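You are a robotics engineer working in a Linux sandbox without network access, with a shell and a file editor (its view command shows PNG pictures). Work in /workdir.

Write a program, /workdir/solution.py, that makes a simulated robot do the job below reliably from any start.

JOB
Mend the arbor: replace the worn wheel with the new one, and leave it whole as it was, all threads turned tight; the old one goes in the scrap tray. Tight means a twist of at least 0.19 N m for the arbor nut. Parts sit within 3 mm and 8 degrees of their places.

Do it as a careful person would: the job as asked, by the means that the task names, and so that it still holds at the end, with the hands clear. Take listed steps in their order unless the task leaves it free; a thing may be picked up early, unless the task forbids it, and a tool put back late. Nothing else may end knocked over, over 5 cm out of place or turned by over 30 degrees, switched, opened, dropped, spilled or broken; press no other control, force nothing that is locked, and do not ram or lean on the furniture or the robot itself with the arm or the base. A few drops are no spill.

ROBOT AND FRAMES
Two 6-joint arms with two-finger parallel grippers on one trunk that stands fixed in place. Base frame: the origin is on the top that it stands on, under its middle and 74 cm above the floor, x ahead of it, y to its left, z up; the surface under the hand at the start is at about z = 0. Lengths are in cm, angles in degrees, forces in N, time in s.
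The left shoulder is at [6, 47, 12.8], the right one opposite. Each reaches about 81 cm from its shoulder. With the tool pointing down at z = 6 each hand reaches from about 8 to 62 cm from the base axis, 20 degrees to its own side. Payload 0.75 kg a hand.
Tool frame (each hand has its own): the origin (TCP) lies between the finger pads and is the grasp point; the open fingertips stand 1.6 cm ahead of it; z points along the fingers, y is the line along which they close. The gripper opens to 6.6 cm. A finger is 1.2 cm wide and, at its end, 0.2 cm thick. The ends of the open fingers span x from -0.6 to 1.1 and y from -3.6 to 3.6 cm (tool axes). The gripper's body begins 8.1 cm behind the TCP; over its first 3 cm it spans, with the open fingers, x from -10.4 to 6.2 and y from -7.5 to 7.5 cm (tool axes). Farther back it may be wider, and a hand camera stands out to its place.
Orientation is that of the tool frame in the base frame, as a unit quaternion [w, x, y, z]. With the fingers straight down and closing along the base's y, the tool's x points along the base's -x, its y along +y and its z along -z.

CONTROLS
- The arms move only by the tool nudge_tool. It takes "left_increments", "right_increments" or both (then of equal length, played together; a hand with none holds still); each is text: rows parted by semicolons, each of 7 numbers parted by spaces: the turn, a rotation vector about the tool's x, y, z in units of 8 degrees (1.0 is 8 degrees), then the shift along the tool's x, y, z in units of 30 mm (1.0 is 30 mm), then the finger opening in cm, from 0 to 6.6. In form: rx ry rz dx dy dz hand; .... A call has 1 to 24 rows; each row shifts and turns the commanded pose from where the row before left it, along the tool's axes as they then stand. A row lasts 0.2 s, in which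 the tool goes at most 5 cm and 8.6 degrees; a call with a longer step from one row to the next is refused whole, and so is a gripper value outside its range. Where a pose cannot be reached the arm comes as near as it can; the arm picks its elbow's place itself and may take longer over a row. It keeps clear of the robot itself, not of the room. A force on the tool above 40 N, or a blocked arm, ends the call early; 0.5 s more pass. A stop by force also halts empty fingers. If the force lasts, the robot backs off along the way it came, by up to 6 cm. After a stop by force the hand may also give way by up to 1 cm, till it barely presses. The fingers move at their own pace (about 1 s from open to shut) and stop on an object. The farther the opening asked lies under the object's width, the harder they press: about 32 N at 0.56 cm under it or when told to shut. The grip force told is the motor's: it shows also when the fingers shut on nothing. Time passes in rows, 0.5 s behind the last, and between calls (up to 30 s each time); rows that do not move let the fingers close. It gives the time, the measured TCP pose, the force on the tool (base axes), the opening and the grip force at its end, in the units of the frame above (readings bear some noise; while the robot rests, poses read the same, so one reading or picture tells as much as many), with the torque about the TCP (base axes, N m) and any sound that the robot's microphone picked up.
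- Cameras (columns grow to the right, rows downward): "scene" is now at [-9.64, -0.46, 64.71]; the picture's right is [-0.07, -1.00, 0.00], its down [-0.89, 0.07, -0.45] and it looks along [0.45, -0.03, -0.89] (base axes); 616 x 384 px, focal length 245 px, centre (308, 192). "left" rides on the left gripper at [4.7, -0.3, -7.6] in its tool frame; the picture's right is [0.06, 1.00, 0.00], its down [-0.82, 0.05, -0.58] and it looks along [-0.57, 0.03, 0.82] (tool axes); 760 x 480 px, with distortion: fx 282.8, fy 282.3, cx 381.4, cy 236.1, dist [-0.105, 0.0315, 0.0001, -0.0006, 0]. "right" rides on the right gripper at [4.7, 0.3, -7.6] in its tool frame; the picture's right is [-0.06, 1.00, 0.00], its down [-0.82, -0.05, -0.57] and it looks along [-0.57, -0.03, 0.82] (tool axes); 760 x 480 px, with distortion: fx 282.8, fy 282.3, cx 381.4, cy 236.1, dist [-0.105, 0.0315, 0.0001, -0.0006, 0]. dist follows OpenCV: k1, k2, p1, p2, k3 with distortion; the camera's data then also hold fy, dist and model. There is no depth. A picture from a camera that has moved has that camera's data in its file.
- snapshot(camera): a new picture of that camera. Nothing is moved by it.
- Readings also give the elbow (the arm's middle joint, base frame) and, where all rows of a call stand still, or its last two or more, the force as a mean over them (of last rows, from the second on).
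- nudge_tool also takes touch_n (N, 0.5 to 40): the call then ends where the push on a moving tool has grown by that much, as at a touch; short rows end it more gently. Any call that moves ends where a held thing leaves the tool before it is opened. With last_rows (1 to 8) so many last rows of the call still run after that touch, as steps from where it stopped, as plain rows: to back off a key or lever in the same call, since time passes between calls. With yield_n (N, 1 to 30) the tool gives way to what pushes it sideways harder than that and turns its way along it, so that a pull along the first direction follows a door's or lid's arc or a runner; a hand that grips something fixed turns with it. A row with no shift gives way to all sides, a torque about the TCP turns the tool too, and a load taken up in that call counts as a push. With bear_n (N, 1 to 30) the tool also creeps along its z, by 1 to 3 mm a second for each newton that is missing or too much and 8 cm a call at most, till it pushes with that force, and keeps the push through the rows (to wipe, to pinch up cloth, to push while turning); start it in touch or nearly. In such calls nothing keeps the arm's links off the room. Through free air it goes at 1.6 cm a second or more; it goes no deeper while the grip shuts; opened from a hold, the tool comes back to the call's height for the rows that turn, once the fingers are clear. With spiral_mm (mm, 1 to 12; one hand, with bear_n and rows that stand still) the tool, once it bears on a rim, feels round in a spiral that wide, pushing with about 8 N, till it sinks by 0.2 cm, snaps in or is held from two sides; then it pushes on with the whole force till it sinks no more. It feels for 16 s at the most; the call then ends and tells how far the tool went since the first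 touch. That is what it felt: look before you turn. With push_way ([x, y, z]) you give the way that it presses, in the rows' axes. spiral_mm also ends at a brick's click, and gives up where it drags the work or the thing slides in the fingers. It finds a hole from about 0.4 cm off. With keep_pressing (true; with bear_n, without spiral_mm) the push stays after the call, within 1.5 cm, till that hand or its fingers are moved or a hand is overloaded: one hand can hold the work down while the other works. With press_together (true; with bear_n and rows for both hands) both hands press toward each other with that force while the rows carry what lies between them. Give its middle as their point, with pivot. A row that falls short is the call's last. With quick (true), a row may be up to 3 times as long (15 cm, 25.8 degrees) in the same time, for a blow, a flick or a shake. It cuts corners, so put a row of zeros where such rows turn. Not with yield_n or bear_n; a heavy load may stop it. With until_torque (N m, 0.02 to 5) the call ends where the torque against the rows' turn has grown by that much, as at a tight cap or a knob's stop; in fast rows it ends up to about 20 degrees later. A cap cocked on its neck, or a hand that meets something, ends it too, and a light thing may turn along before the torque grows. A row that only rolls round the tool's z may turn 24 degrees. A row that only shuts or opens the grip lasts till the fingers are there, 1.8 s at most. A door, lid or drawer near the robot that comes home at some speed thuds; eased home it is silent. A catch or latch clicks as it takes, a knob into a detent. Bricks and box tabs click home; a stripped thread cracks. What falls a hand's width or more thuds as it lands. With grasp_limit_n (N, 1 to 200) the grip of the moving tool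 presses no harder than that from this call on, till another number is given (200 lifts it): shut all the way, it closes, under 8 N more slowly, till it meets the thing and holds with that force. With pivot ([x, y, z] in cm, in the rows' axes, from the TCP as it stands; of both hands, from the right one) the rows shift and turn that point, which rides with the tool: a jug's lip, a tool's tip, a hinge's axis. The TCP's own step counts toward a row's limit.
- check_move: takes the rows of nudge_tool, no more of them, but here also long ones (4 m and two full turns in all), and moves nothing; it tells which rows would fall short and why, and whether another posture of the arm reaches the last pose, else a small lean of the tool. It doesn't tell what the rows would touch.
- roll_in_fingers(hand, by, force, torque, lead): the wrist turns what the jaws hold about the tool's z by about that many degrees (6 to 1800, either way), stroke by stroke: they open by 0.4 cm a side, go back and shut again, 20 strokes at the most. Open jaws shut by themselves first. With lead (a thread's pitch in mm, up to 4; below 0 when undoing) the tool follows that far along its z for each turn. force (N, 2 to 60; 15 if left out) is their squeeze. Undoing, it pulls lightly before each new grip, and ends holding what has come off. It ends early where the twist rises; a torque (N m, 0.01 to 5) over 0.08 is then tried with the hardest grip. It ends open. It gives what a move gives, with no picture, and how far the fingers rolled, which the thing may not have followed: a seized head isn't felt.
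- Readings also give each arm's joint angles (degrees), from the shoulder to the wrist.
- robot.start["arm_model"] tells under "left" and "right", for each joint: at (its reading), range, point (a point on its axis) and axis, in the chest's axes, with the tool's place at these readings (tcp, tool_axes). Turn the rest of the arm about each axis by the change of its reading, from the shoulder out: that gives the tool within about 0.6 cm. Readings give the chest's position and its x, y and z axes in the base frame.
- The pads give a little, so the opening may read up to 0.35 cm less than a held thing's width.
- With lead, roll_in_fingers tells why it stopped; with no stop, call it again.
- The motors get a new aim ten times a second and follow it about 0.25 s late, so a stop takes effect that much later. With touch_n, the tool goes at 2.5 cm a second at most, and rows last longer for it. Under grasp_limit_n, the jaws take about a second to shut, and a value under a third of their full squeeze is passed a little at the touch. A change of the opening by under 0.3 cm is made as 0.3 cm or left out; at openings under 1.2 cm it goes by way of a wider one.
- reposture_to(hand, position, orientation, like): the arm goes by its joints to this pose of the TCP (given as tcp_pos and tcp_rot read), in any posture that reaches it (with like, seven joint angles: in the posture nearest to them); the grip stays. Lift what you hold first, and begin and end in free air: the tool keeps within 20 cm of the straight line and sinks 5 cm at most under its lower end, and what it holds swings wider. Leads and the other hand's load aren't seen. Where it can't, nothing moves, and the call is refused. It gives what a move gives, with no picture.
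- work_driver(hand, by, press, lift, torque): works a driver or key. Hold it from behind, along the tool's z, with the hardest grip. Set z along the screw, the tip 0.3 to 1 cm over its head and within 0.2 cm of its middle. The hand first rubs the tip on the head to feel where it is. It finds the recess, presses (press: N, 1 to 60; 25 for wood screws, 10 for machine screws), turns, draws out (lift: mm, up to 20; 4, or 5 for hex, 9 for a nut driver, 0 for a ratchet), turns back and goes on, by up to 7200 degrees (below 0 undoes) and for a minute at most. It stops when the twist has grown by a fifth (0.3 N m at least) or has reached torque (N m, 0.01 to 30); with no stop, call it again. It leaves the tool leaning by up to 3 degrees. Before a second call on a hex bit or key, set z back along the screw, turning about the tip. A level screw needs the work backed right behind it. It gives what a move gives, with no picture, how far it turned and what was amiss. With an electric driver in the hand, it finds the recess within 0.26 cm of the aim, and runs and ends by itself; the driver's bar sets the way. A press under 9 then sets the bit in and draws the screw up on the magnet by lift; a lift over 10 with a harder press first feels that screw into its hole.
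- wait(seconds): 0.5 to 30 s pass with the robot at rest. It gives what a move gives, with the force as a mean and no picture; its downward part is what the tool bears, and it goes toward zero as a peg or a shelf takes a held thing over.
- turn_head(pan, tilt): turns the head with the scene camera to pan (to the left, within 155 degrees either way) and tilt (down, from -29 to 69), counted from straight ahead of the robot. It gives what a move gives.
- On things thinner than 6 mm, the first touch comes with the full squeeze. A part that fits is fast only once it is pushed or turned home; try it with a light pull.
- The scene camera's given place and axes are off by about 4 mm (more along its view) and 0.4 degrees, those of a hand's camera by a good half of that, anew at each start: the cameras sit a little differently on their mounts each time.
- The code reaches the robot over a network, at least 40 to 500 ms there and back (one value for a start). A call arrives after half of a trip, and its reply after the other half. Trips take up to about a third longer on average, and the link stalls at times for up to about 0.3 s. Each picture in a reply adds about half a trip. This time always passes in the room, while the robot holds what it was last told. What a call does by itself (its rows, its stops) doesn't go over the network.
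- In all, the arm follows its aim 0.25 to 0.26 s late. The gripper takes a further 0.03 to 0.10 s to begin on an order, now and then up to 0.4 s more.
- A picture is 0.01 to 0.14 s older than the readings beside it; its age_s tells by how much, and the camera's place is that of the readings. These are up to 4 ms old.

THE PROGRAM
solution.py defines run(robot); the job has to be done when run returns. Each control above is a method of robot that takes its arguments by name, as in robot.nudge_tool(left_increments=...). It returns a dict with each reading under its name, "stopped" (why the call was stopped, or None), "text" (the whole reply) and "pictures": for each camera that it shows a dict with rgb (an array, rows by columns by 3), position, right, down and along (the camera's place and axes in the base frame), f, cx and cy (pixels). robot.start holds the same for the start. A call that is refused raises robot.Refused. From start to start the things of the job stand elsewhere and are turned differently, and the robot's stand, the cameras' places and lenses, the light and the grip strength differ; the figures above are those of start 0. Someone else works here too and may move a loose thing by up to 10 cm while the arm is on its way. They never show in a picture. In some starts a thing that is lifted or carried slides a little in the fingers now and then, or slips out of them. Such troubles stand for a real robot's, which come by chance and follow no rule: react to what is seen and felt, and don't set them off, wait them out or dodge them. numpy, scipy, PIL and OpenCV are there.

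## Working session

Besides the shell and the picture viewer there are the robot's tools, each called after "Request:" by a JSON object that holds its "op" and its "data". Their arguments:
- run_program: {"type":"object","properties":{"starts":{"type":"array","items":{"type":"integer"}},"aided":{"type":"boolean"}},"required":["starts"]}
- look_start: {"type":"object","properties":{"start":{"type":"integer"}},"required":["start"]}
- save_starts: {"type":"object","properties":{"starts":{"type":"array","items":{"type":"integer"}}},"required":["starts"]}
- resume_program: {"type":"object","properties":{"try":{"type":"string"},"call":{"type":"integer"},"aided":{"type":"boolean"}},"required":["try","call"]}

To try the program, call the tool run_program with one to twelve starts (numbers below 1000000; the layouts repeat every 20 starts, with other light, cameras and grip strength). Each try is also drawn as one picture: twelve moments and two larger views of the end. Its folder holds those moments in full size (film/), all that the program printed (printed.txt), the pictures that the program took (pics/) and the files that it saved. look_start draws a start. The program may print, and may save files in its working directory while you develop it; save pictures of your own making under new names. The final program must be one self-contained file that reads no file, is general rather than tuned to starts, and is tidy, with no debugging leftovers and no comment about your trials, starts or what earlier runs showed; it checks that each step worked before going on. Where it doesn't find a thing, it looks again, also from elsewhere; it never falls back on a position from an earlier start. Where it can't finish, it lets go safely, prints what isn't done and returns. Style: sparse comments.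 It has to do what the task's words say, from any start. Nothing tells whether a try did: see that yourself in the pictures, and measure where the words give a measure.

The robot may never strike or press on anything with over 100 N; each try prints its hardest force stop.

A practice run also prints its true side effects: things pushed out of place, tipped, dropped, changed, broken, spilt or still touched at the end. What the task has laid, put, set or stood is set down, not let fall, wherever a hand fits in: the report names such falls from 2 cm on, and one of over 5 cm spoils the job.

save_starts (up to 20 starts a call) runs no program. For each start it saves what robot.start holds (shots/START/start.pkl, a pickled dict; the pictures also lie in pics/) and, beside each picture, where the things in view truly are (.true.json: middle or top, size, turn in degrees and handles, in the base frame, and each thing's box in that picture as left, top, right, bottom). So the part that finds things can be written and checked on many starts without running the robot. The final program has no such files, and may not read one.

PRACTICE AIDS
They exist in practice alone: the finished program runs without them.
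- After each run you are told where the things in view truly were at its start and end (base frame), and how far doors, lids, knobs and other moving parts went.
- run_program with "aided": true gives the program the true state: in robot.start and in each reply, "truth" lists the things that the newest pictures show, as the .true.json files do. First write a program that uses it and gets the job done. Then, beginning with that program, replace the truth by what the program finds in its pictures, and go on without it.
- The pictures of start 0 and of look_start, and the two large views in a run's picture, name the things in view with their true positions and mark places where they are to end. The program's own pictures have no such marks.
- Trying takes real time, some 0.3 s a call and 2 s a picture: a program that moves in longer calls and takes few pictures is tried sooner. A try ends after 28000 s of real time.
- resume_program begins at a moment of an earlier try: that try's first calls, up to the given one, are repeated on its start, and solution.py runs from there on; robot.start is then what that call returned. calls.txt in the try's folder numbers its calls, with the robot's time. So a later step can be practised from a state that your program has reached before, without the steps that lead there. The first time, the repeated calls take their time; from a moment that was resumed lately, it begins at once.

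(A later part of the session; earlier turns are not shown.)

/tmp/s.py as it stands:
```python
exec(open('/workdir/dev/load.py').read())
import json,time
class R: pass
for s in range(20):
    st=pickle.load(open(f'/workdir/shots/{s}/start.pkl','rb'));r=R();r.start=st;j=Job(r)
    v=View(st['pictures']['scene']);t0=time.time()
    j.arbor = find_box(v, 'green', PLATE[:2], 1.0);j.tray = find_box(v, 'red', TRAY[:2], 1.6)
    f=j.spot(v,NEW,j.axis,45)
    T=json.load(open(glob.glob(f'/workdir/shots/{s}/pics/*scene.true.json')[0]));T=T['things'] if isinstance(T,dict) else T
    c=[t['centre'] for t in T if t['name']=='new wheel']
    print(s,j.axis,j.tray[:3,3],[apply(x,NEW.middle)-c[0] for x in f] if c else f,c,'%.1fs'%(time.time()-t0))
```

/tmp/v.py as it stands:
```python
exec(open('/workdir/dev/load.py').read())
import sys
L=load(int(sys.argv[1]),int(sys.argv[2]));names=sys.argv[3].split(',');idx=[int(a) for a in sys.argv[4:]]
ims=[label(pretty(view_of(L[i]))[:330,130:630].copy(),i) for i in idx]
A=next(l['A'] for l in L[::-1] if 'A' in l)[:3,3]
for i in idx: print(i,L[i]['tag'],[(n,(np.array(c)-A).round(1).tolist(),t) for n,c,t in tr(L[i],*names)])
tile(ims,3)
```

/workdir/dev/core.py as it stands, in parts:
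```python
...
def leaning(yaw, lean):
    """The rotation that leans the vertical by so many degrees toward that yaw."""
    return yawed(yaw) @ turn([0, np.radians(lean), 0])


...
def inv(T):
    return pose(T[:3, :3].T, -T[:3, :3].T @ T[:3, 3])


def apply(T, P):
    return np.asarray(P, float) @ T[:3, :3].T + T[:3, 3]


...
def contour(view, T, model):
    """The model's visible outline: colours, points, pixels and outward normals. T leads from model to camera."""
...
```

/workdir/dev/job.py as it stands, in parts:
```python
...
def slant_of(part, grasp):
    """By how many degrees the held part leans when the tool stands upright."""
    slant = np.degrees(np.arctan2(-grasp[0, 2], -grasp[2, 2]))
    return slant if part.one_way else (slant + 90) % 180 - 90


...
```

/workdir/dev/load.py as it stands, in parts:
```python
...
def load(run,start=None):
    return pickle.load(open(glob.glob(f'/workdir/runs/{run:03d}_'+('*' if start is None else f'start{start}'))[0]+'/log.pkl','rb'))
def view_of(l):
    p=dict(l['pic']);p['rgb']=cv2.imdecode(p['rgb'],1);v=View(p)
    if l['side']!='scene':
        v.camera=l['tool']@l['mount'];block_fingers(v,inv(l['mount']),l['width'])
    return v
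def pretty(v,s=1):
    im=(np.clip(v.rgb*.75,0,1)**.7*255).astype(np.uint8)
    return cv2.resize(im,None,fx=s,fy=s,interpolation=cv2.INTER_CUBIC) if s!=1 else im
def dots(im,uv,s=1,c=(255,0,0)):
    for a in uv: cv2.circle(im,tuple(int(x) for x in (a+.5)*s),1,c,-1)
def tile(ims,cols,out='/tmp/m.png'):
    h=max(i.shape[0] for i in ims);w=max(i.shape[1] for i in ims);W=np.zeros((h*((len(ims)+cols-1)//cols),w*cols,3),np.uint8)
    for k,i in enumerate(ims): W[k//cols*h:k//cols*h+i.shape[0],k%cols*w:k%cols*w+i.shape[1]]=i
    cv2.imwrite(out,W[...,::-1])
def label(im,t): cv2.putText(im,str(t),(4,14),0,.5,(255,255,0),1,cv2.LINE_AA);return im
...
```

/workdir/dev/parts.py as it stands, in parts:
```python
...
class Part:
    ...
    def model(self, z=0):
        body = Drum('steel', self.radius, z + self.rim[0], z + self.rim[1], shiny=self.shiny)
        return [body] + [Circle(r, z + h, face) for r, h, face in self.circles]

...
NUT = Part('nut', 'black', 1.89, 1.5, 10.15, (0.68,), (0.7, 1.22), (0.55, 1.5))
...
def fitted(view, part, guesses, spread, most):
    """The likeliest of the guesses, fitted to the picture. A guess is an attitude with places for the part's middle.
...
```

View /tmp/m.png

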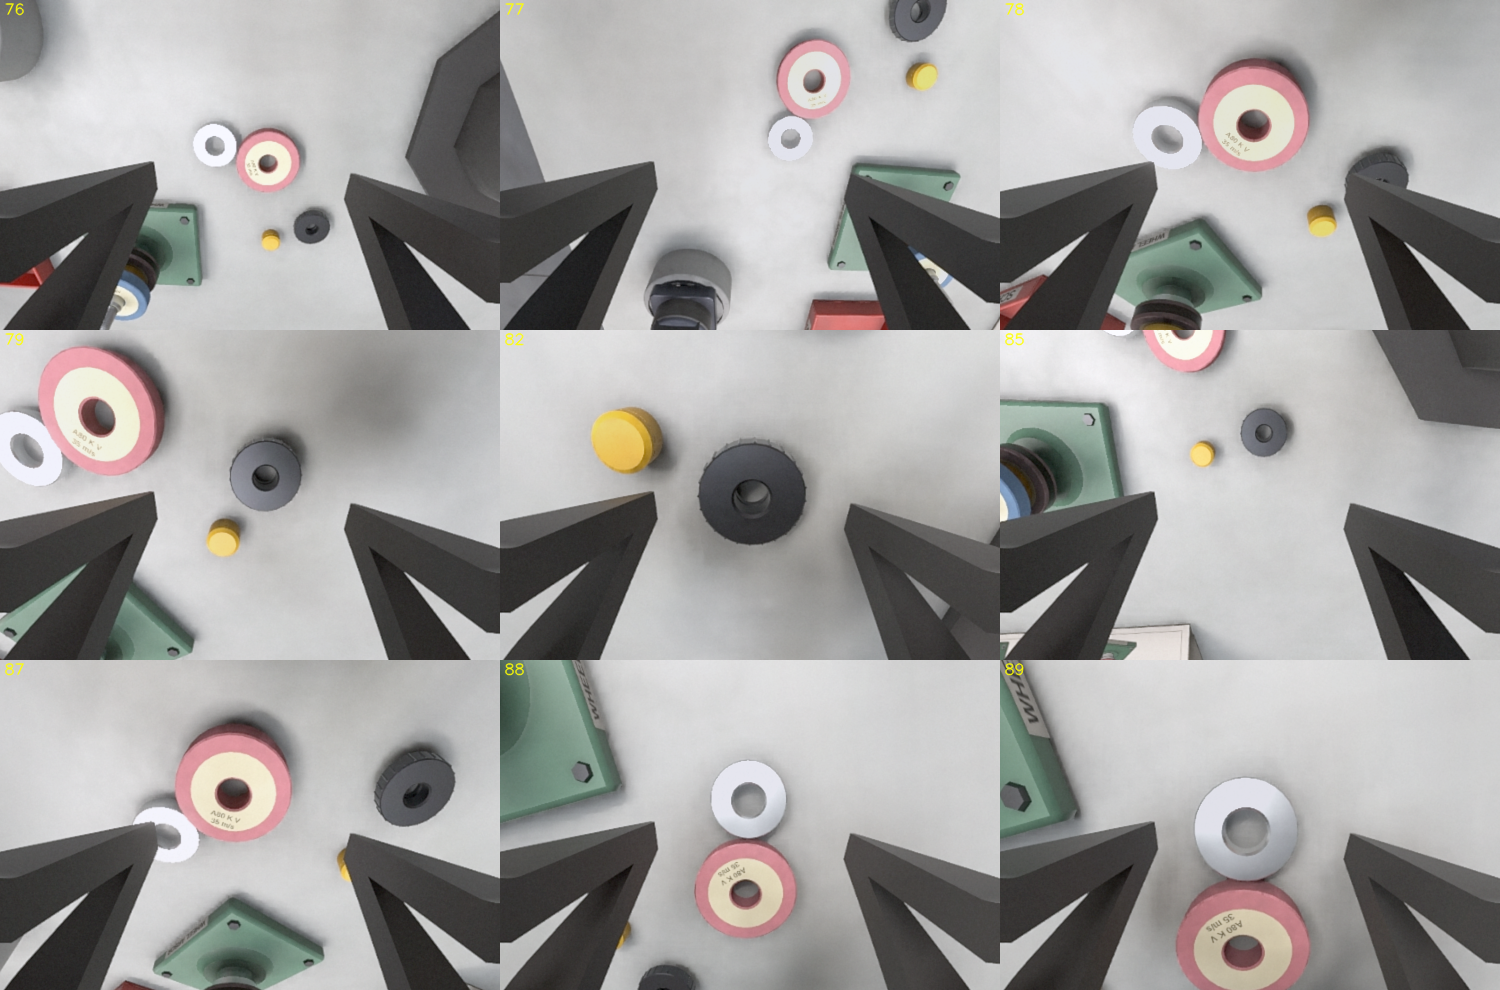

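```bash
cd /workdir && cat > /tmp/f.sh <<'E'
# run start from to
awk "/STEP $3 /,/STEP $4 /" runs/0$1_start$2/debug.txt | grep -v "!! pick\|!! fetch\|!! park\|!! put_on\|sighted\|^     #\|twist \|recover \|search \|fetch \|park " | sed -e 's/ F \[.*\] w / w /' -e 's/\(| [^|]*\)| .*/\1/' | cut -c1-170
E
sh /tmp/f.sh 24 41 5 6 | head -50; echo; sh /tmp/f.sh 24 41 12 13 | head -120
```

```text
STEP 5 take the spacer off
    reach_down spacer #318 t542 [0.02 0.   7.93] z [0.2 0. ] yaw 0 w 5.09 g 0.1
    close_on spacer #319 t544 [0.02 0.01 7.92] z [ 0. -0.] yaw 0 w 3.52 g 32.0
    draw_off  #320 t548 [-0.01  0.   15.79] z [-0.4  0.7] yaw 1 w 3.52 g 32.5
      free_place L71 [-20.5  13.    0. ] 0 lean 0
      >> #321 heard: thud
DROP spacer
  !! set_down  dropped the spacer
dropped the spacer; trying again
      find_lying L72 new wheel 2.53 c0.43 [-1.46 16.95  0.74] t0/75
      find_lying L72 cap 1.46 c0.77 [-9.32 11.24  0.71] t0/9
      find_lying L72 nut 1.68 c0.95 [-14.2   10.     1.05] t0/112
      find_lying L72 flange 1.90 c0.99 [-12.55  17.57   0.26] t0/61
      find_lying L72 spacer 1.67 c0.74 [-9.51 11.12  1.33] t14/126 | 1.66 c0.63 [-10.08  11.06   2.4 ] t0/-35 
      best_grasp L72 spacer [-54.   0.]
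      find_lying L73 spacer 2.14 c0.75 [-9.49 11.28  0.97] t5/-128 | 2.14 c0.77 [-9.48 11.14  0.73] t3/102 
      find_lying L74 spacer 2.09 c0.77 [-9.53 11.2   0.95] t2/-146 | 2.09 c0.77 [-9.56 11.23  1.01] t2/-94 
    approach spacer #329 t563 [-9.49 11.22  4.85] z [-0.2 -0.3] yaw -54 w 6.59 g 0.1
      best_grasp L74 spacer [-0.  0.]
      find_lying L75 spacer 1.97 c0.83 [-9.45 11.28  0.86] t2/-146 | 1.94 c0.83 [-9.44 11.19  0.95] t9/133 
      find_lying L76 spacer 1.94 c0.83 [-9.62 11.25  1.05] t2/-143 | 1.89 c0.80 [-9.72 11.22  1.2 ] t2/51 
    approach spacer #333 t570 [-9.49 11.29  4.67] z [0.1 0.2] yaw -0 w 5.09 g 0.0
  !! close_on spacer the fingers did not close on the spacer
the fingers did not close on the spacer; trying again
      best_grasp L76 spacer [-150.   12.]
      find_lying L77 spacer 2.11 c0.66 [-9.42 12.05  1.  ] t10/144 | 2.04 c0.66 [-9.4  12.13  1.04] t10/-179 
      find_lying L78 spacer 1.93 c0.76 [-9.5  12.06  1.23] t10/143 | 1.91 c0.78 [-9.59 11.98  1.15] t13/98 
    approach spacer #343 t586 [-9.84 11.82  5.19] z [10.6  5.8] yaw -150 w 5.02 g 0.0
  !! close_on spacer the fingers did not close on the spacer
the fingers did not close on the spacer; trying again
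      best_grasp L78 spacer [ -0. -12.]
      find_lying L79 spacer 2.17 c0.87 [-9.05 11.22  1.12] t2/37 | 2.11 c0.86 [-9.09 11.22  1.16] t3/33 
      find_lying L80 spacer 1.94 c0.87 [-9.2  11.22  1.2 ] t3/-28 | 1.93 c0.87 [-9.2  11.23  1.21] t4/-23 
    approach spacer #352 t601 [-9.54 11.11  5.3 ] z [11.9 -0.1] yaw 0 w 5.02 g 0.0
  !! close_on spacer the fingers did not close on the spacer
the fingers did not close on the spacer; trying again
      best_grasp L80 spacer [30.  0.]
      find_lying L81 spacer 2.04 c0.79 [-8.92 11.22  1.21] t8/162 | 2.02 c0.78 [-8.99 11.21  1.24] t4/145 
      find_lying L82 spacer 1.86 c0.81 [-9.14 11.24  1.14] t1/-39 | 1.81 c0.80 [-9.17 11.25  1.17] t3/-40 
    approach spacer #361 t612 [-8.98 11.16  5.23] z [ 0. -0.] yaw 30 w 5.02 g 0.0
  !! close_on spacer the fingers did not close on the spacer
the fingers did not close on the spacer; trying again
      best_grasp L82 spacer [-0.  0.]
      find_lying L83 spacer 2.08 c0.79 [-9.   11.26  1.07] t6/81 | 2.04 c0.81 [-8.95 11.35  0.9 ] t1/-41 
      find_lying L84 spacer 1.97 c0.82 [-9.11 11.3   1.12] t1/-100 | 1.94 c0.81 [-9.14 11.3   1.18] t3/-59 
    approach spacer #373 t627 [-9.01 11.28  5.06] z [-0.2 -0.4] yaw 0 w 5.02 g 0.0
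  !! close_on spacer the fingers did not close on the spacer
the fingers did not close on the spacer; trying again
      best_grasp L84 spacer [-30.   0.]
      find_lying L85 spacer 2.13 c0.76 [-9.   11.27  1.03] t5/25 | 2.12 c0.77 [-8.96 11.34  1.02] t4/-62 

STEP 12 put the cap on
      best_grasp L133 cap [15.  0.]
      find_lying L134 cap 
      find_lying L134 cap 1.56 c0.89 [-7.53 14.27  0.69] t0/131
      best_grasp L134 cap [-0.  0.]
      find_lying L135 cap 1.93 c0.93 [-7.59 14.23  0.73] t0/-131
      find_lying L136 cap 1.89 c0.95 [-7.64 14.24  0.8 ] t0/-88
    approach cap #681 t1086 [-7.59 14.14  4.57] z [-0.  -0.3] yaw 0 w 3.46 g 0.1
    close_on cap #684 t1090 [-7.71 14.23  1.92] z [-0.2 -0.1] yaw -0 w 1.89 g 33.3
    pick cap #685 t1092 [-7.5  14.31  5.57] z [0.2 0.1] yaw 0 w 1.89 g 32.9
DROP cap
  !! slide_on  dropped the cap
dropped the cap; trying again
      height_on_shaft L137 cap None
      height_on_shaft L138 cap None
      find_lying L139 worn wheel 2.43 c0.28 [  0.51 -20.77   1.02] t0/-119
      find_lying L139 cap 
      find_lying L140 worn wheel 2.26 c0.17 [  0.45 -20.83   1.  ] t0/-119
      find_lying L140 cap 
      find_lying L141 cap 
      find_lying L142 worn wheel 1.26 c0.26 [  0.51 -20.43   1.13] t0/68
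      find_lying L142 cap 
      find_lying L143 worn wheel 2.14 c0.21 [  0.65 -20.74   1.13] t0/-101
      find_lying L143 cap 
      find_lying L144 worn wheel 2.46 c0.30 [  0.46 -20.52   0.96] t0/-118
      find_lying L144 cap 
      find_lying L145 cap 1.13 c0.20 [ -0.11 -18.85   2.79] t180/-128 | 1.10 c0.22 [  0.47 -20.     3.07] t96/-73 
      best_grasp L145 cap [-102.  -24.]
      find_lying L146 cap 0.95 c0.31 [  0.56 -19.34   2.78] t180/-62 | 0.92 c0.24 [  0.41 -20.39   3.14] t96/-91 
      find_lying L146 worn wheel 2.43 c0.28 [  0.21 -20.54   1.25] t0/-109
      find_lying L146 cap 
    approach cap #709 t1132 [  0.3  -15.92  10.05] z [ -4.9 -22.5] yaw -101 w 6.59 g 0.1
      find_lying L147 cap 1.43 c0.23 [  0.34 -19.88   3.1 ] t93/-89 | 1.34 c0.23 [  0.37 -18.87   2.95] t161/-66 
      best_grasp L147 cap [60. 24.]
      find_lying L148 cap 
      find_lying L148 worn wheel 2.20 c0.37 [  0.18 -20.41   1.06] t0/57
      find_lying L148 cap 
    approach cap #713 t1143 [  1.54 -16.05   9.91] z [-12.1 -19.5] yaw 59 w 6.59 g 0.1
      find_lying L149 cap 
      find_lying L150 cap 0.97 c0.28 [  1.3  -19.14   3.02] t89/59 | 0.87 c0.27 [  1.3  -18.93   3.2 ] t39/178 
      best_grasp L150 cap None
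    approach cap #717 t1150 [ 3.09 12.57 22.  ] z [-0.4 -0.5] yaw 0 w 6.59 g 0.1
      find_lying L151 worn wheel 2.07 c0.19 [  0.66 -20.82   1.09] t0/-94
      find_lying L151 cap 
      find_lying L152 worn wheel 2.46 c0.31 [  0.46 -20.5    0.95] t0/-116
      find_lying L152 cap 
      find_lying L153 cap 
      find_lying L154 cap 
      find_lying L155 cap 2.28 c0.89 [-20.24  19.59   0.85] t180/62 | 2.27 c0.89 [-20.32  19.57   1.07] t172/127 
      best_grasp L155 cap [-0. 38.]
      find_lying L156 cap 2.33 c0.93 [-20.5   19.96   0.92] t177/126 | 2.32 c0.93 [-20.5   19.96   0.92] t177/122 
      find_lying L157 cap 2.33 c0.96 [-20.59  19.91   0.89] t180/144 | 2.32 c0.95 [-20.54  19.92   1.05] t177/127 
    approach cap #731 t1174 [-18.42  20.03   4.08] z [-35.5  -0.1] yaw 0 w 6.59 g 0.0
      best_grasp L157 cap [-0. 38.]
      find_lying L158 cap 2.34 c0.94 [-20.49  19.96   0.94] t176/125 | 2.33 c0.94 [-20.5   19.96   0.93] t176/132 
      find_lying L159 cap 2.31 c0.95 [-20.53  19.92   1.  ] t176/126 | 2.31 c0.95 [-20.56  19.89   0.87] t180/140 
    approach cap #735 t1180 [-18.43  20.05   4.2 ] z [-35.2  -0.2] yaw -0 w 3.49 g 0.2
    close_on cap #740 t1188 [-19.9   20.01   2.16] z [-35.2   0.1] yaw 0 w 1.89 g 32.6
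    pick cap #741 t1189 [-19.99  20.1    5.7 ] z [-35.3   0.6] yaw -1 w 1.89 g 32.7
      find_held L160 cap [-0.13  0.04  1.74] slant 142.8
      free_place L160 [-5.5 14.5  0. ] -135 lean -50
      find_held L161 cap [0.44 0.02 0.98] slant 143.6
      >> #747 stopped in row 7 (left hand): touch
    set_down  #749 t1206 [-2.39 18.01  4.57] z [-31.7 -30.8] yaw -135 w 3.49 g 0.0
      best_grasp L161 cap [-135.   38.]
      >> #750 left hand out of reach, approached as far as the arm can: row 21 (row 21: the arm would meet the robot's body; short by 0.9 cm and 0.0 degrees)
      find_lying L162 cap 1.66 c0.92 [-5.04 14.53  0.71] t0/116 | 1.65 c0.93 [-5.1  14.47  0.99] t93/46 
      best_grasp L162 cap [-0.  0.]
      find_lying L163 cap 1.58 c0.96 [-5.04 14.61  1.  ] t88/46 | 1.57 c0.95 [-5.04 14.62  0.97] t91/-134 
      best_grasp L163 cap [46. 31.]
      find_lying L164 cap 1.51 c0.89 [-5.29 14.73  0.78] t84/43 | 1.42 c0.87 [-5.19 14.81  0.93] t180/-42 
      find_lying L165 cap 1.57 c0.95 [-5.38 14.59  0.8 ] t91/45 | 1.28 c0.88 [-5.36 14.73  0.86] t160/-148 
    approach cap #758 t1229 [-4.02 16.11  4.3 ] z [-21.9 -20.5] yaw 43 w 3.49 g 0.0
    close_on cap #762 t1235 [-5.19 14.94  1.97] z [-20.8 -21.1] yaw 45 w 1.89 g 32.9
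    pick cap #763 t1237 [-5.04 15.08  5.45] z [-20.7 -20.5] yaw 45 w 1.89 g 33.0
      find_held L166 cap [0.46 0.06 1.58] slant 47.4
      free_place L166 [-5.5 11.5  0. ] -135 lean -47
      find_held L167 cap [0.42 0.04 1.95] slant 49.3
      >> #770 stopped in row 8 (left hand): touch
    set_down  #772 t1256 [-2.3  15.03  4.62] z [-30.2 -29.4] yaw -135 w 3.49 g 0.0
      best_grasp L167 cap [15.  0.]
      find_lying L168 cap 2.32 c0.93 [-4.81 11.85  1.02] t176/1 | 2.29 c0.93 [-4.76 11.89  0.82] t180/35 
      best_grasp L168 cap [15. 31.]
      find_lying L169 cap 2.29 c0.92 [-4.93 12.03  0.79] t180/177 | 2.26 c0.90 [-4.9  12.04  0.81] t177/1 
      find_lying L170 cap 2.28 c0.95 [-4.98 12.01  0.84] t180/-166 | 2.26 c0.95 [-4.99 12.01  0.76] t180/-156 
    approach cap #779 t1272 [-3.17 12.36  4.42] z [-28.8  -7.9] yaw 15 w 3.49 g 0.0
    close_on cap #783 t1279 [-4.6  12.08  2.14] z [-28.8  -7.7] yaw 15 w 1.86 g 32.7
    pick cap #784 t1280 [-4.48 12.21  5.55] z [-28.4  -7.6] yaw 15 w 1.86 g 33.3
      find_held L171 cap [0.39 0.02 0.69] slant 148.8
      free_place L171 [ 0.5 11.5  0. ] 90 lean 0
      find_held L172 cap [ 0.37 -0.01  0.76] slant 148.8
      >> #789 stopped in row 8 (left hand): touch
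    set_down  #791 t1290 [ 0.46 11.56  6.76] z [-0.9  0.9] yaw 90 w 3.46 g 0.0
      best_grasp L172 cap [90. 38.]
      find_lying L173 cap 2.26 c0.88 [ 0.49 12.26  0.91] t180/160 | 2.24 c0.90 [ 0.49 12.21  0.8 ] t180/136 
      find_lying L174 cap 2.25 c0.91 [ 0.48 12.14  0.98] t180/-124 | 2.25 c0.91 [ 0.48 12.15  1.  ] t180/-141 
    approach cap #795 t1295 [ 0.44 14.44  4.52] z [  0.  -35.5] yaw 90 w 3.46 g 0.0
    close_on cap #799 t1301 [ 0.62 12.61  2.28] z [ -0.  -35.4] yaw 90 w 1.86 g 32.7
    pick cap #800 t1303 [ 0.38 12.81  5.63] z [  0.1 -35.1] yaw 90 w 1.86 g 33.2
      find_held L175 cap [-0.35  0.01  1.61] slant 143.3
      free_place L175 [-5.5 14.5  0. ] -135 lean -50
      find_held L176 cap [0.12 0.01 1.11] slant 144.4
      >> #807 stopped in row 8 (left hand): touch
    set_down  #809 t1325 [-2.16 18.33  4.43] z [-31.4 -30.8] yaw -135 w 3.46 g 0.0
      best_grasp L176 cap [-135.   38.]
      >> #810 left hand out of reach, approached as far as the arm can: row 21 (row 21: the arm would meet the robot's body; short by 0.9 cm and 0.0 degrees)
      find_lying L177 cap 1.71 c0.92 [-4.77 14.62  0.66] t0/135 | 1.69 c0.93 [-4.91 14.48  1.09] t91/46 
      best_grasp L177 cap [-0.  0.]
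      find_lying L178 cap 1.56 c0.95 [-4.79 14.68  1.  ] t91/-134 | 1.55 c0.96 [-4.79 14.68  1.  ] t89/46 
      best_grasp L178 cap [-134.   38.]
      find_lying L179 cap 1.67 c0.91 [-4.82 14.62  0.69] t0/-61 | 1.66 c0.92 [-4.92 14.52  1.05] t93/46 
      best_grasp L179 cap [-0.  0.]
      find_lying L180 cap 1.60 c0.91 [-4.83 14.65  1.  ] t86/-135 | 1.59 c0.94 [-4.83 14.65  1.  ] t94/45 
      best_grasp L180 cap [-135.   38.]
      find_lying L181 cap 1.67 c0.92 [-4.78 14.62  0.65] t0/129 | 1.60 c0.93 [-4.87 14.53  0.95] t95/45 
      best_grasp L181 cap [-0.  0.]
      find_lying L182 cap 1.59 c0.91 [-4.82 14.67  0.99] t86/-134 | 1.57 c0.95 [-4.82 14.67  0.99] t94/46 
    approach cap #826 t1380 [-4.76 14.71  8.71] z [-0.  -0.4] yaw -0 w 3.46 g 0.1
      find_lying L183 worn wheel 1.77 c0.21 [  0.52 -20.71   1.14] t0/-44
      find_lying L183 cap 1.51 c0.78 [-4.75 14.86  1.01] t22/-88 | 1.48 c0.78 [-4.72 14.9   1.01] t22/-73 
```

```bash
cd /workdir && python3 /tmp/v.py 24 41 cap,spacer 73 76 161 162 163 165 166 167 179 | cut -c1-200
```

```text
73 approach spacer []
76 approach spacer []
161 set_down  [('wheel spacer', [0.2, -0.6, 6.9], 180), ('thread cap', [-4.2, 14.4, 3.9], 91)]
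162 approach cap [('wheel spacer', [0.2, -0.6, 6.9], 180), ('thread cap', [-4.8, 13.8, 1.0], 90)]
163 approach cap [('wheel spacer', [0.2, -0.6, 6.9], 180), ('thread cap', [-4.8, 13.8, 1.0], 90)]
165 approach cap [('wheel spacer', [0.2, -0.6, 6.9], 180), ('thread cap', [-4.8, 13.8, 1.0], 90)]
166 fetch cap [('wheel spacer', [0.2, -0.6, 6.9], 180), ('thread cap', [-4.8, 14.0, 4.5], 89)]
167 set_down  [('wheel spacer', [0.2, -0.6, 6.9], 180), ('thread cap', [-4.9, 10.7, 4.1], 168)]
179 approach cap [('wheel spacer', [0.2, -0.6, 6.9], 180), ('thread cap', [-4.6, 13.9, 1.0], 90)]
```

View /tmp/m.png

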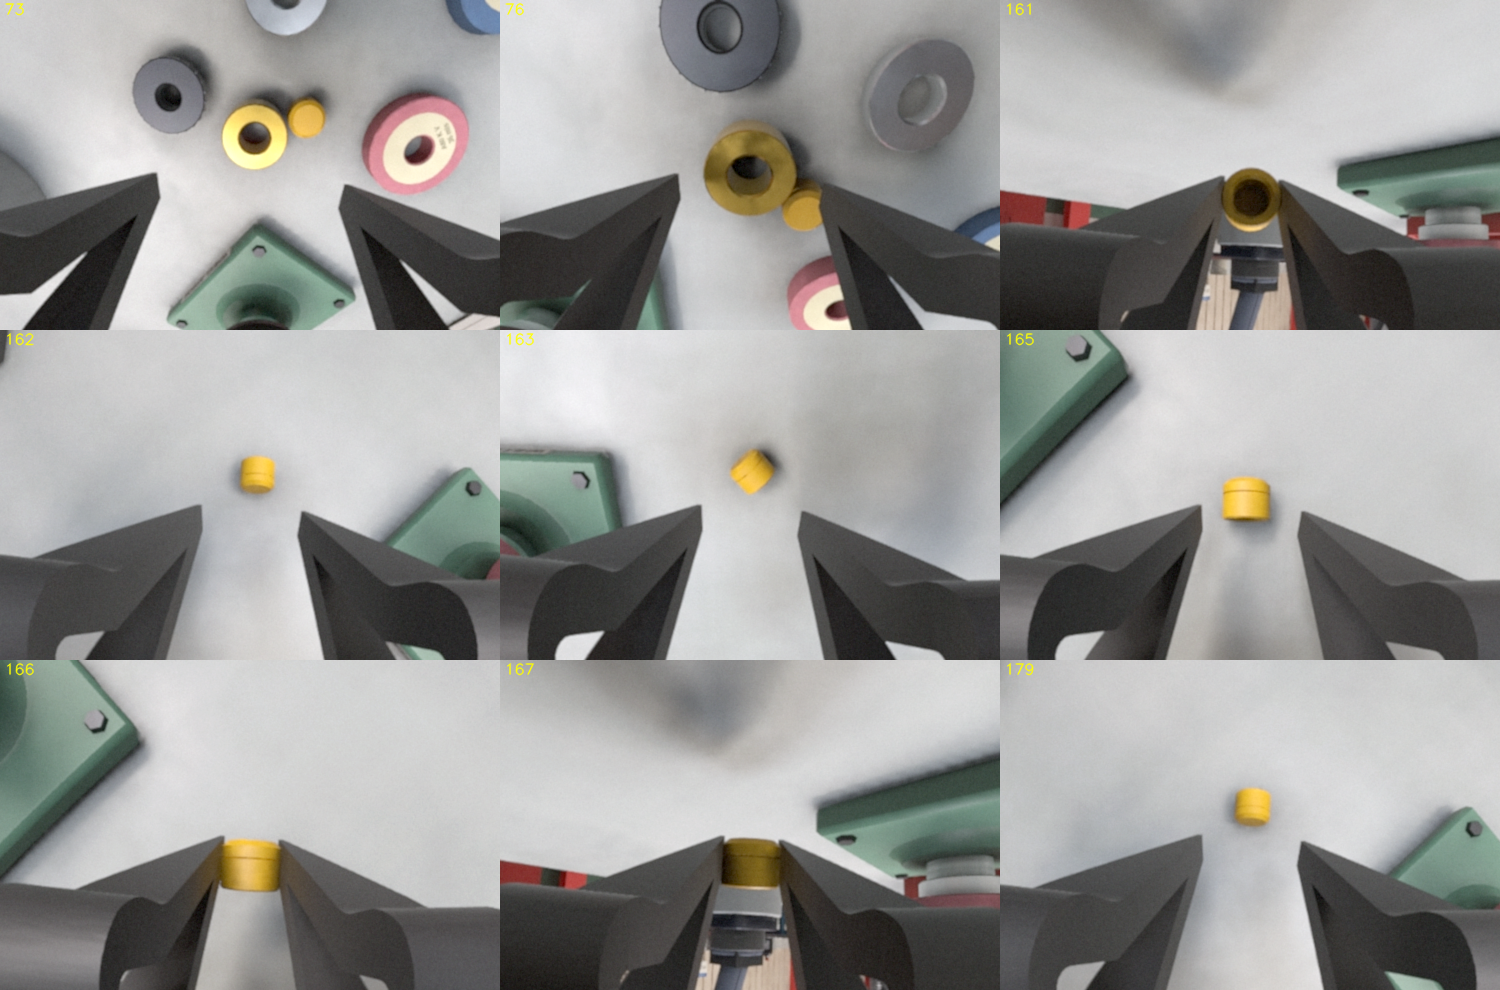

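```bash
cd /workdir && sh /tmp/f.sh 24 49 6 7 | head -60; sh /tmp/f.sh 24 49 11 12 | grep -v "close_on nut.*yaw 8[3-6]" | head -50
```

```text
STEP 6 put the worn wheel in the tray
    reach_down worn wheel #439 t850 [-0.16  0.04  6.33] z [0.1 0.5] yaw -0 w 6.59 g 0.0
    close_on worn wheel #440 t851 [-0.16  0.03  6.34] z [-0.   0.4] yaw -0 w 5.69 g 32.3
    draw_off  #441 t856 [ 0.1  -0.02 15.94] z [-0.3  0.5] yaw -0 w 5.69 g 32.5
DROP worn wheel
  !! scrap  dropped the worn wheel
dropped the worn wheel; trying again
      height_on_shaft L105 worn wheel None
      height_on_shaft L106 worn wheel None
      find_lying L107 new wheel 2.53 c0.46 [9.85 1.81 0.63] t0/97
      find_lying L107 cap 1.91 c0.87 [ 0.52 12.81  0.62] t0/-175
      find_lying L107 nut 1.83 c0.99 [-5.48 12.48  0.98] t0/104
      find_lying L107 blue wheel 2.53 c0.48 [ 0.73 20.38  0.47] t0/80
      find_lying L107 worn wheel 2.43 c0.34 [ 13.8  -10.39   0.61] t0/-10 | 2.43 c0.33 [ 13.45 -10.27   1.07] t2/0 
      best_grasp L107 worn wheel [-15. -24.]
      find_lying L108 worn wheel 2.46 c0.43 [ 13.59 -10.4    0.93] t0/1 | 2.46 c0.43 [ 13.59 -10.4    0.93] t0/-1 
      find_lying L109 worn wheel 2.26 c0.46 [ 13.58 -10.33   1.02] t0/7 | 2.26 c0.46 [ 13.59 -10.33   1.01] t0/6 
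    approach worn wheel #454 t881 [12.1  -9.81  4.76] z [22.2 -5.8] yaw -15 w 6.59 g 0.1
      best_grasp L109 worn wheel [-15. -24.]
      find_lying L110 worn wheel 2.43 c0.44 [ 13.63 -10.37   0.93] t0/6 | 2.42 c0.44 [ 13.61 -10.36   0.95] t1/6 
      find_lying L111 worn wheel 2.27 c0.45 [ 13.56 -10.34   0.99] t1/6 | 2.27 c0.45 [ 13.57 -10.35   0.98] t0/6 
    approach worn wheel #458 t886 [12.07 -9.9   5.98] z [22.9 -6.6] yaw -15 w 6.59 g 0.1
      >> #462 stopped in row 3 (left hand): touch
      >> #463 stopped in row 6 (left hand): touch
the fingers came down on the worn wheel; trying again
      best_grasp L111 worn wheel [-15. -24.]
      find_lying L112 worn wheel 2.46 c0.42 [ 13.59 -10.4    0.91] t0/3 | 2.45 c0.42 [ 13.58 -10.39   0.92] t1/5 
      find_lying L113 worn wheel 2.31 c0.45 [ 13.56 -10.35   0.96] t1/3 | 2.31 c0.45 [ 13.57 -10.35   0.95] t0/-0 
    approach worn wheel #469 t901 [12.02 -9.97  5.98] z [22.8 -6.5] yaw -15 w 6.59 g 0.0
      >> #475 stopped in row 3 (left hand): touch
      >> #476 stopped in row 8 (left hand): touch
the fingers came down on the worn wheel; trying again
      best_grasp L113 worn wheel [-45. -24.]
      find_lying L114 worn wheel 2.44 c0.41 [ 13.59 -10.41   0.96] t0/-41 | 2.44 c0.41 [ 13.58 -10.39   0.98] t1/-15 
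      find_lying L115 worn wheel 2.28 c0.43 [ 13.58 -10.38   1.08] t0/-33 | 2.28 c0.43 [ 13.59 -10.39   1.06] t0/-26 
    approach worn wheel #482 t918 [12.48 -9.17  6.38] z [ 17. -17.] yaw -45 w 6.59 g 0.1
    close_on worn wheel #485 t924 [ 13.44 -10.32   2.45] z [ 16.4 -16.9] yaw -45 w 5.69 g 32.5
    pick worn wheel #486 t925 [12.99 -9.95  4.93] z [ 15.8 -15.9] yaw -45 w 5.69 g 32.0
      find_held L116 worn wheel [1.02 0.01 2.02] slant 24.7
      free_place L116 [-22.  10.   0.] 0 lean -25
      find_held L117 worn wheel [1.02 0.01 2.03] slant 24.6
      >> #492 stopped in row 8 (left hand): touch
    set_down  #494 t940 [-23.92  10.46   5.96] z [24.1  1. ] yaw 0 w 6.59 g 0.1
      best_grasp L117 worn wheel [-0.  0.]
      find_lying L118 worn wheel 2.26 c0.43 [-22.    10.04   0.64] t2/-47 | 2.26 c0.42 [-21.98  10.03   0.58] t0/-20 
      find_lying L119 worn wheel 2.29 c0.44 [-22.   10.1   0.7] t0/-22 | 2.27 c0.44 [-22.01  10.1    0.72] t2/-44 
    approach worn wheel #498 t945 [-22.05  10.14   4.46] z [0.1 0. ] yaw 0 w 6.59 g 0.0
    close_on worn wheel #504 t954 [-21.98  10.15   1.9 ] z [-0.2 -0.3] yaw 0 w 5.69 g 32.2
    pick worn wheel #505 t955 [-22.02  10.22   5.24] z [0.  0.4] yaw 0 w 5.69 g 32.3
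      find_held L120 worn wheel [0.32 0.01 1.89] slant 1.1
      find_held L121 worn wheel [0.32 0.01 1.9 ] slant 1.1
      find_box L121 red [ 27.03 -16.63   0.  ] 0
      tray_place L121 [0.  2.4 0. ] -90 lean -24
      find_held L122 worn wheel [0.32 0.01 1.89] slant 1.1
      >> #512 stopped in row 3 (left hand): touch
    set_down  #514 t969 [  0.64 -16.99   6.77] z [ -0.5 -22.7] yaw -90 w 6.59 g 0.0
      find_lying L123 worn wheel 2.40 c0.32 [  0.82 -19.69   1.36] t0/-84
    scrap  #515 t969 [  0.64 -16.99   6.77] z [ -0.5 -22.7] yaw -90 w 6.59 g 0.0
STATE 6 515
STEP 7 put the new wheel on
STEP 11 put the nut on
      best_grasp L142 nut [-0.  0.]
      find_lying L143 nut 1.63 c0.99 [-5.45 12.81  0.98] t0/-107
      find_lying L144 nut 1.64 c1.00 [-5.55 12.84  1.18] t0/-110
    approach nut #627 t1138 [-5.36 12.83  4.48] z [ 0.2 -0.4] yaw 0 w 5.42 g 0.0
    close_on nut #630 t1142 [-5.56 12.94  1.96] z [-0.   0.3] yaw -0 w 3.67 g 32.7
    pick nut #631 t1143 [-5.79 12.88  5.52] z [-0.6  0.3] yaw 0 w 3.67 g 32.0
      find_held L145 nut [-0.24  0.02  2.46] slant -10.8
  !! slide_on  the nut has slid in the fingers
the nut has slid in the fingers; trying again
      free_place L145 [-7.  11.5  0. ] 90 lean 11
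      find_held L146 nut [0.18 0.01 1.94] slant -9.3
    set_down  #640 t1160 [-6.9  12.34  6.18] z [  0.3 -11.8] yaw 90 w 5.3 g 0.0
      best_grasp L146 nut [90.  0.]
      find_lying L147 nut 1.87 c0.99 [-6.83 10.93  1.08] t0/-63
      find_lying L148 nut 1.83 c1.00 [-6.88 10.93  1.15] t0/-70
    approach nut #644 t1163 [-6.87 10.84  4.33] z [0.2 0.2] yaw 90 w 5.3 g 0.2
    close_on nut #647 t1168 [-6.87 10.91  1.98] z [ 0.1 -0.1] yaw 90 w 3.63 g 32.3
    pick nut #648 t1169 [-6.9  11.05  5.41] z [-0.6  0.8] yaw 90 w 3.63 g 32.2
      find_held L149 nut [-0.41  0.02  2.57] slant -11.1
  !! slide_on  the nut has slid in the fingers
the nut has slid in the fingers; trying again
      free_place L149 [-7.  11.5  0. ] 90 lean 11
      find_held L150 nut [ 0.09 -0.    1.97] slant -9.3
      >> #655 stopped in row 8 (left hand): touch
    set_down  #657 t1186 [-7.06 12.6   6.25] z [ -0.1 -11.3] yaw 90 w 5.26 g 0.0
      best_grasp L150 nut [15.  0.]
      find_lying L151 nut 1.69 c0.99 [-6.95 11.22  0.94] t0/-68
      find_lying L152 nut 1.69 c1.00 [-7.02 11.26  1.08] t0/-86
    approach nut #661 t1192 [-6.9  11.22  4.34] z [0.1 0.2] yaw 15 w 5.26 g 0.0
    close_on nut #668 t1200 [-7.1  11.2   1.97] z [-0.  -0.2] yaw 15 w 3.55 g 32.2
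    pick nut #669 t1201 [-6.89 11.49  5.39] z [-0.   0.2] yaw 15 w 3.55 g 32.2
      find_held L153 nut [0.22 0.02 1.88] slant 0.1
      >> #677 stopped in row 3 (left hand): touch
      >> #678 the left tool went since the first touch: [0.05, 0.01, -0.4]
      >> #679 stopped in row 1 (left hand): touch
    slide_on  #679 t1230 [-0.1  -0.01 12.76] z [-0.3 -0.7] yaw -0 w 3.55 g 32.0
    slide_down  #679 t1230 [-0.1  -0.01 12.76] z [-0.3 -0.7] yaw -0 w 3.55 g 32.0
      >> #758 stopped in row 7 (left hand): the torque grew by the amount asked; the commanded pose is now the measured one
    turn_home  -> True #763 t1360 [ 0.21 -0.01 12.65] z [ 0.2 -1. ] yaw 0 w 3.55 g 32.6
    do_up_nut  #763 t1360 [ 0.21 -0.01 12.65] z [ 0.2 -1. ] yaw 0 w 3.55 g 32.6
      height_on_shaft L154 nut 0.08
    put_on nut #767 t1362 [-0.06  0.01 15.42] z [ 0.7 -0.6] yaw -0 w 5.26 g 0.0
STATE 11 767
STEP 12 put the cap on
```

```bash
cd /workdir && cat > /tmp/mv.py <<'E'
exec(open('/workdir/dev/load.py').read())
import os,sys
for d in sorted(glob.glob('/workdir/runs/%s_*'%sys.argv[1])):
    L=pickle.load(open(d+'/log.pkl','rb'));A=next(l['A'] for l in L[::-1] if 'A' in l)[:3,3]
    last={};out=[]
    for k,l in enumerate(L):
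        for t in (l.get('truth') or []):
            c=t.get('centre') or t.get('middle') or t.get('top')
            if c is None: continue
            c=np.array(c)-A;n=t['name']+str(t.get('size',''))[:6]
            if n in last:
                k0,c0=last[n];dd=np.linalg.norm(c-c0)
                cur=' '.join(x.get('tag','')+' '+str(x.get('part')) for x in L[k0:k+1])
                mine=t['name'].split()[-1] if 'wheel' not in t['name'].split()[-1] else t['name']
                if (dd>0.25 and ('leaflet' in n or 'tray' in n and 'centre' in t and abs(c[2]-c0[2])<.5)) or dd>1 and c[2]<3 and c0[2]<3 and 'tray' not in n and mine not in cur: out.append('L%d-%d %s: %s %s->%s'%(k0,k,l.get('tag'),t['name'],c0[:2].round(1),c[:2].round(1)))
            last[n]=k,c
    print(os.path.basename(d),len(L),*out,sep='\n   ')
E
python3 /tmp/mv.py 024; python3 /tmp/mv.py 023
```

```text
024_start40
   102
   L50-51 approach cap: new wheel [-12.7   6.2]->[-11.1  13.5]
   L55-56 recover nut: thread cap [ 0.2 13. ]->[-2.5 14.9]
024_start41
   207
   L71-77 approach spacer: thread cap [-8.2 12.3]->[-7.4 13.5]
024_start42
   139
   L58-59 fetch nut: leaflet [21.6 18. ]->[22. 18.]
024_start44
   105
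   L19-20 search blue wheel: thread cap [ 0.9 13.3]->[ 2.4 16.1]
   L88-89 approach cap: leaflet [21.4  5.1]->[22.8  4.7]
024_start47
   138
   L81-82 recover worn wheel: scrap tray [ -0.1 -20.4]->[ -0.1 -20.7]
024_start49
   159
024_start50
   97
   L13-14 recover nut: thread cap [ 0.3 12.6]->[13.7  9.2]
024_start53
   97
   L28-30 recover worn wheel: scrap tray [  0.1 -19.6]->[  0.1 -20.2]
023_start20
   50
023_start23
   50
023_start24
   61
023_start25
   64
023_start26
   52
023_start28
   50
023_start30
   50
023_start31
   50
023_start32
   52
023_start34
   50
023_start35
   50
023_start36
   58
```

```bash
cd /workdir && python3 /tmp/v.py 24 49 nut 145 146 149 153 111 112 | cut -c1-200; grep -h "find_held L.* nut" runs/02[234]_*/debug.txt | awk '{print $NF}' | tr '\n' ' '
```

```text
145 slide_on  [('arbor nut', [0.7, 0.0, 15.3], 0)]
146 set_down  [('arbor nut', [-6.3, 10.2, 4.6], 12)]
149 slide_on  [('arbor nut', [0.7, -0.2, 15.1], 1)]
153 slide_on  [('arbor nut', [0.9, -0.2, 15.3], 0)]
111 approach worn wheel []
112 approach worn wheel []
1.2 0.3 0.7 0.8 0.5 0.3 1.0 0.4 0.1 -0.4 0.3 0.3 1.2 0.2 0.6 -10.8 -9.3 -0.1 0.3 -0.1 0.3 0.3 0.8 0.6 0.8 0.5 0.0 0.1 0.1 -0.3 1.0 0.3 1.2 0.8 0.7 0.8 142.7 139.6 51.7 50.8 51.4 -0.0 0.7 0.1 -0.6 -122.3 -123.3 51.7 51.1 0.4 0.4 -10.4 -8.9 0.5 0.9 -0.3 23.8 24.1 0.0 0.1 140.1 140.4 52.2 51.3 0.8 1.1 -6.4 -6.1 -10.8 -9.3 -11.1 -9.3 0.1 140.5 140.2 50.7 48.8 0.5 0.3 -3.5 -3.8 -0.3 -0.0 -0.0 
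```

View /tmp/m.png

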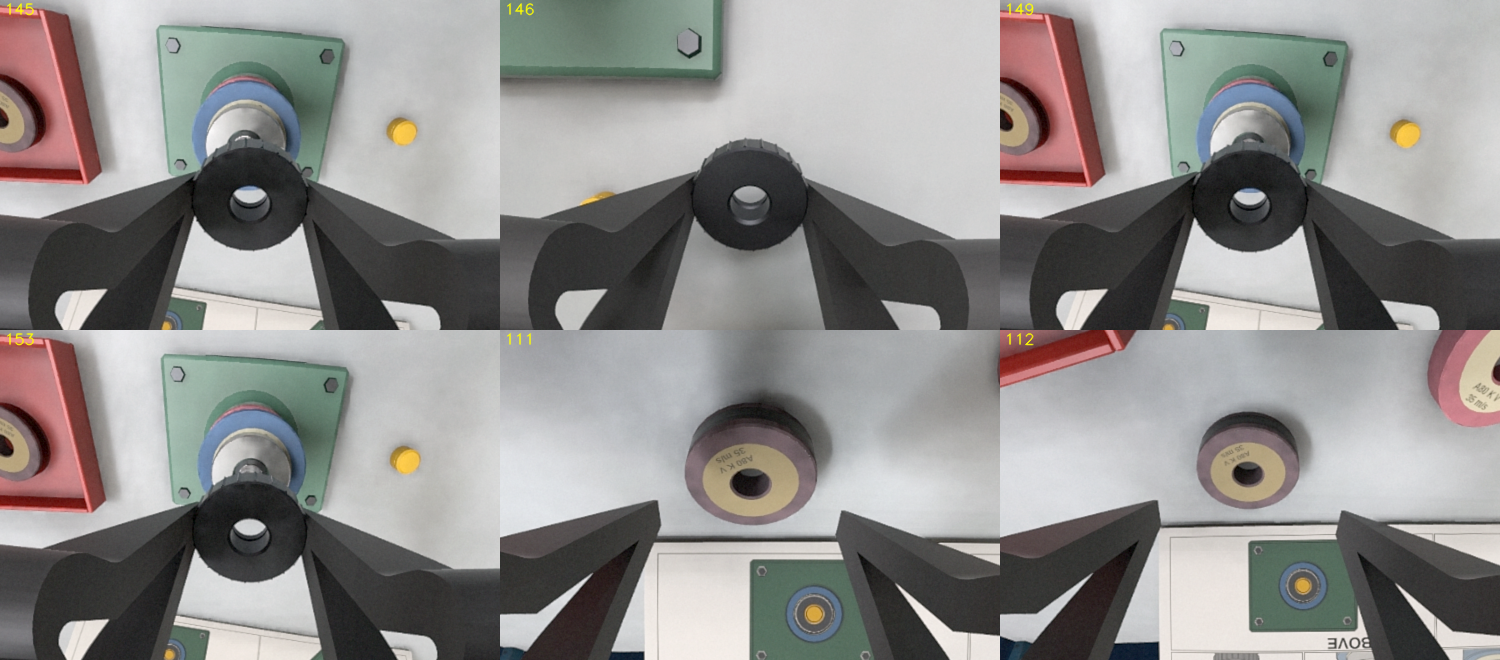

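```bash
cd /workdir && grep -n -A7 "approach worn wheel #458\|approach worn wheel #469" runs/024_start49/debug.txt | cut -c1-200 | grep "#"; cat > /tmp/h.py <<'E'
exec(open('/workdir/dev/load.py').read())
L=load(24,49);ims=[]
for i in (145,149,153,146):
    l=L[i];v=view_of(l);v.camera=l['mount'];part=NUT;expected=l['grasp'] if i!=146 else L[145]['grasp']
    middles = apply(expected, part.middle) + np.mgrid[-1.3:1.31:0.07, -0.1:0.11:0.1, -1.2:1.21:0.1].reshape(3, -1).T
    print(i,expected[:3,3],slant_of(part,expected))
    for by in (0,-12,12,-24,24):
        for mark,T in fitted(v, part, [(leaning(0, by) @ expected[:3, :3], middles)], lambda T: [0.3, 0.1, 0.3, 0.5, 2, 0.01], 3):
            print('  ',by,'%.2f'%mark,T[:3,3],'%.1f'%slant_of(part,T))
        if by in (0,-12,12):
            r=list(fitted(v, part, [(leaning(0, by) @ expected[:3, :3], middles)], lambda T: [0.3, 0.1, 0.3, 0.5, 2, 0.01], 1))
            im=pretty(v,3)
            if r: dots(im,contour(v,inv(v.camera)@r[0][1],part.model())[2],3)
            ims.append(label(im[360:800,900:1400].copy(),(i,by)))
tile(ims[:9],3)
E
python3 /tmp/h.py
```

```text
324:    approach worn wheel #458 t886 [12.07 -9.9   5.98] z [22.9 -6.6] yaw -15 F [ 0.5 -2.3  2.9] T [0.06, 0.08, 0.05] w 6.59 g 0.1
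325-      >> #462 stopped in row 3 (left hand): touch
326-      >> #463 stopped in row 6 (left hand): touch
328-     #463 t894 [ 12.72 -10.08   3.74] z [22.6 -5.8] yaw -15 F [-4.5  8.7 -2.4] T [-0.13, -0.15, -0.05] w 6.59 g 0.0
330-     #463 t894 [ 12.72 -10.08   3.74] z [22.6 -5.8] yaw -15 F [-4.5  8.7 -2.4] T [-0.13, -0.15, -0.05] w 6.59 g 0.0
336:    approach worn wheel #469 t901 [12.02 -9.97  5.98] z [22.8 -6.5] yaw -15 F [-1.5  3.1  1.9] T [-0.08, -0.03, -0.06] w 6.59 g 0.0
337-      >> #475 stopped in row 3 (left hand): touch
338-      >> #476 stopped in row 8 (left hand): touch
340-     #476 t910 [ 12.77 -10.21   3.24] z [22.1 -6.4] yaw -15 F [-1.8  3.5 -1.8] T [-0.16, -0.15, -0.05] w 6.59 g 0.0
342-     #476 t910 [ 12.77 -10.21   3.24] z [22.1 -6.4] yaw -15 F [-1.8  3.5 -1.8] T [-0.16, -0.15, -0.05] w 6.59 g 0.0
145 [0.3  0.   1.97] -0.20129431213334623
   0 1.22 [0.37 0.01 1.8 ] 0.6
   -12 1.53 [-0.24  0.02  2.46] -10.8
   12 1.11 [0.29 0.02 1.91] 10.4
   -24 1.23 [-0.5   0.02  2.34] -24.0
   24 0.76 [ 0.88 -0.12  1.03] 22.5
149 [0.33 0.   1.88] 0.08034572800339854
   0 1.05 [0.3 0.  1.8] 0.7
   -12 1.37 [-0.41  0.02  2.57] -11.1
   12 1.13 [0.18 0.02 1.95] 10.2
   -24 1.32 [-0.6   0.02  2.42] -23.6
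   24 0.64 [0.76 0.03 1.15] 22.6
153 [0.26 0.   1.96] 0.04729320445519565
   0 1.21 [0.22 0.02 1.88] 0.1
   -12 1.28 [-0.49  0.02  2.65] -11.3
   12 1.06 [0.14 0.02 1.97] 10.1
   -24 1.30 [-0.66  0.02  2.45] -23.7
   24 0.73 [0.7  0.08 1.35] 23.8
146 [0.3  0.   1.97] -0.20129431213334623
   0 1.39 [0.36 0.   1.83] 0.5
   -12 1.42 [0.16 0.01 1.93] -11.5
   12 1.18 [0.29 0.01 1.93] 9.9
   -24 1.10 [-0.42  0.01  2.28] -23.7
   -24 0.62 [ 0.2  -0.12  0.87] -24.0
   24 1.00 [0.67 0.01 2.82] 25.5
   24 0.79 [ 0.92 -0.1   0.97] 22.6
```

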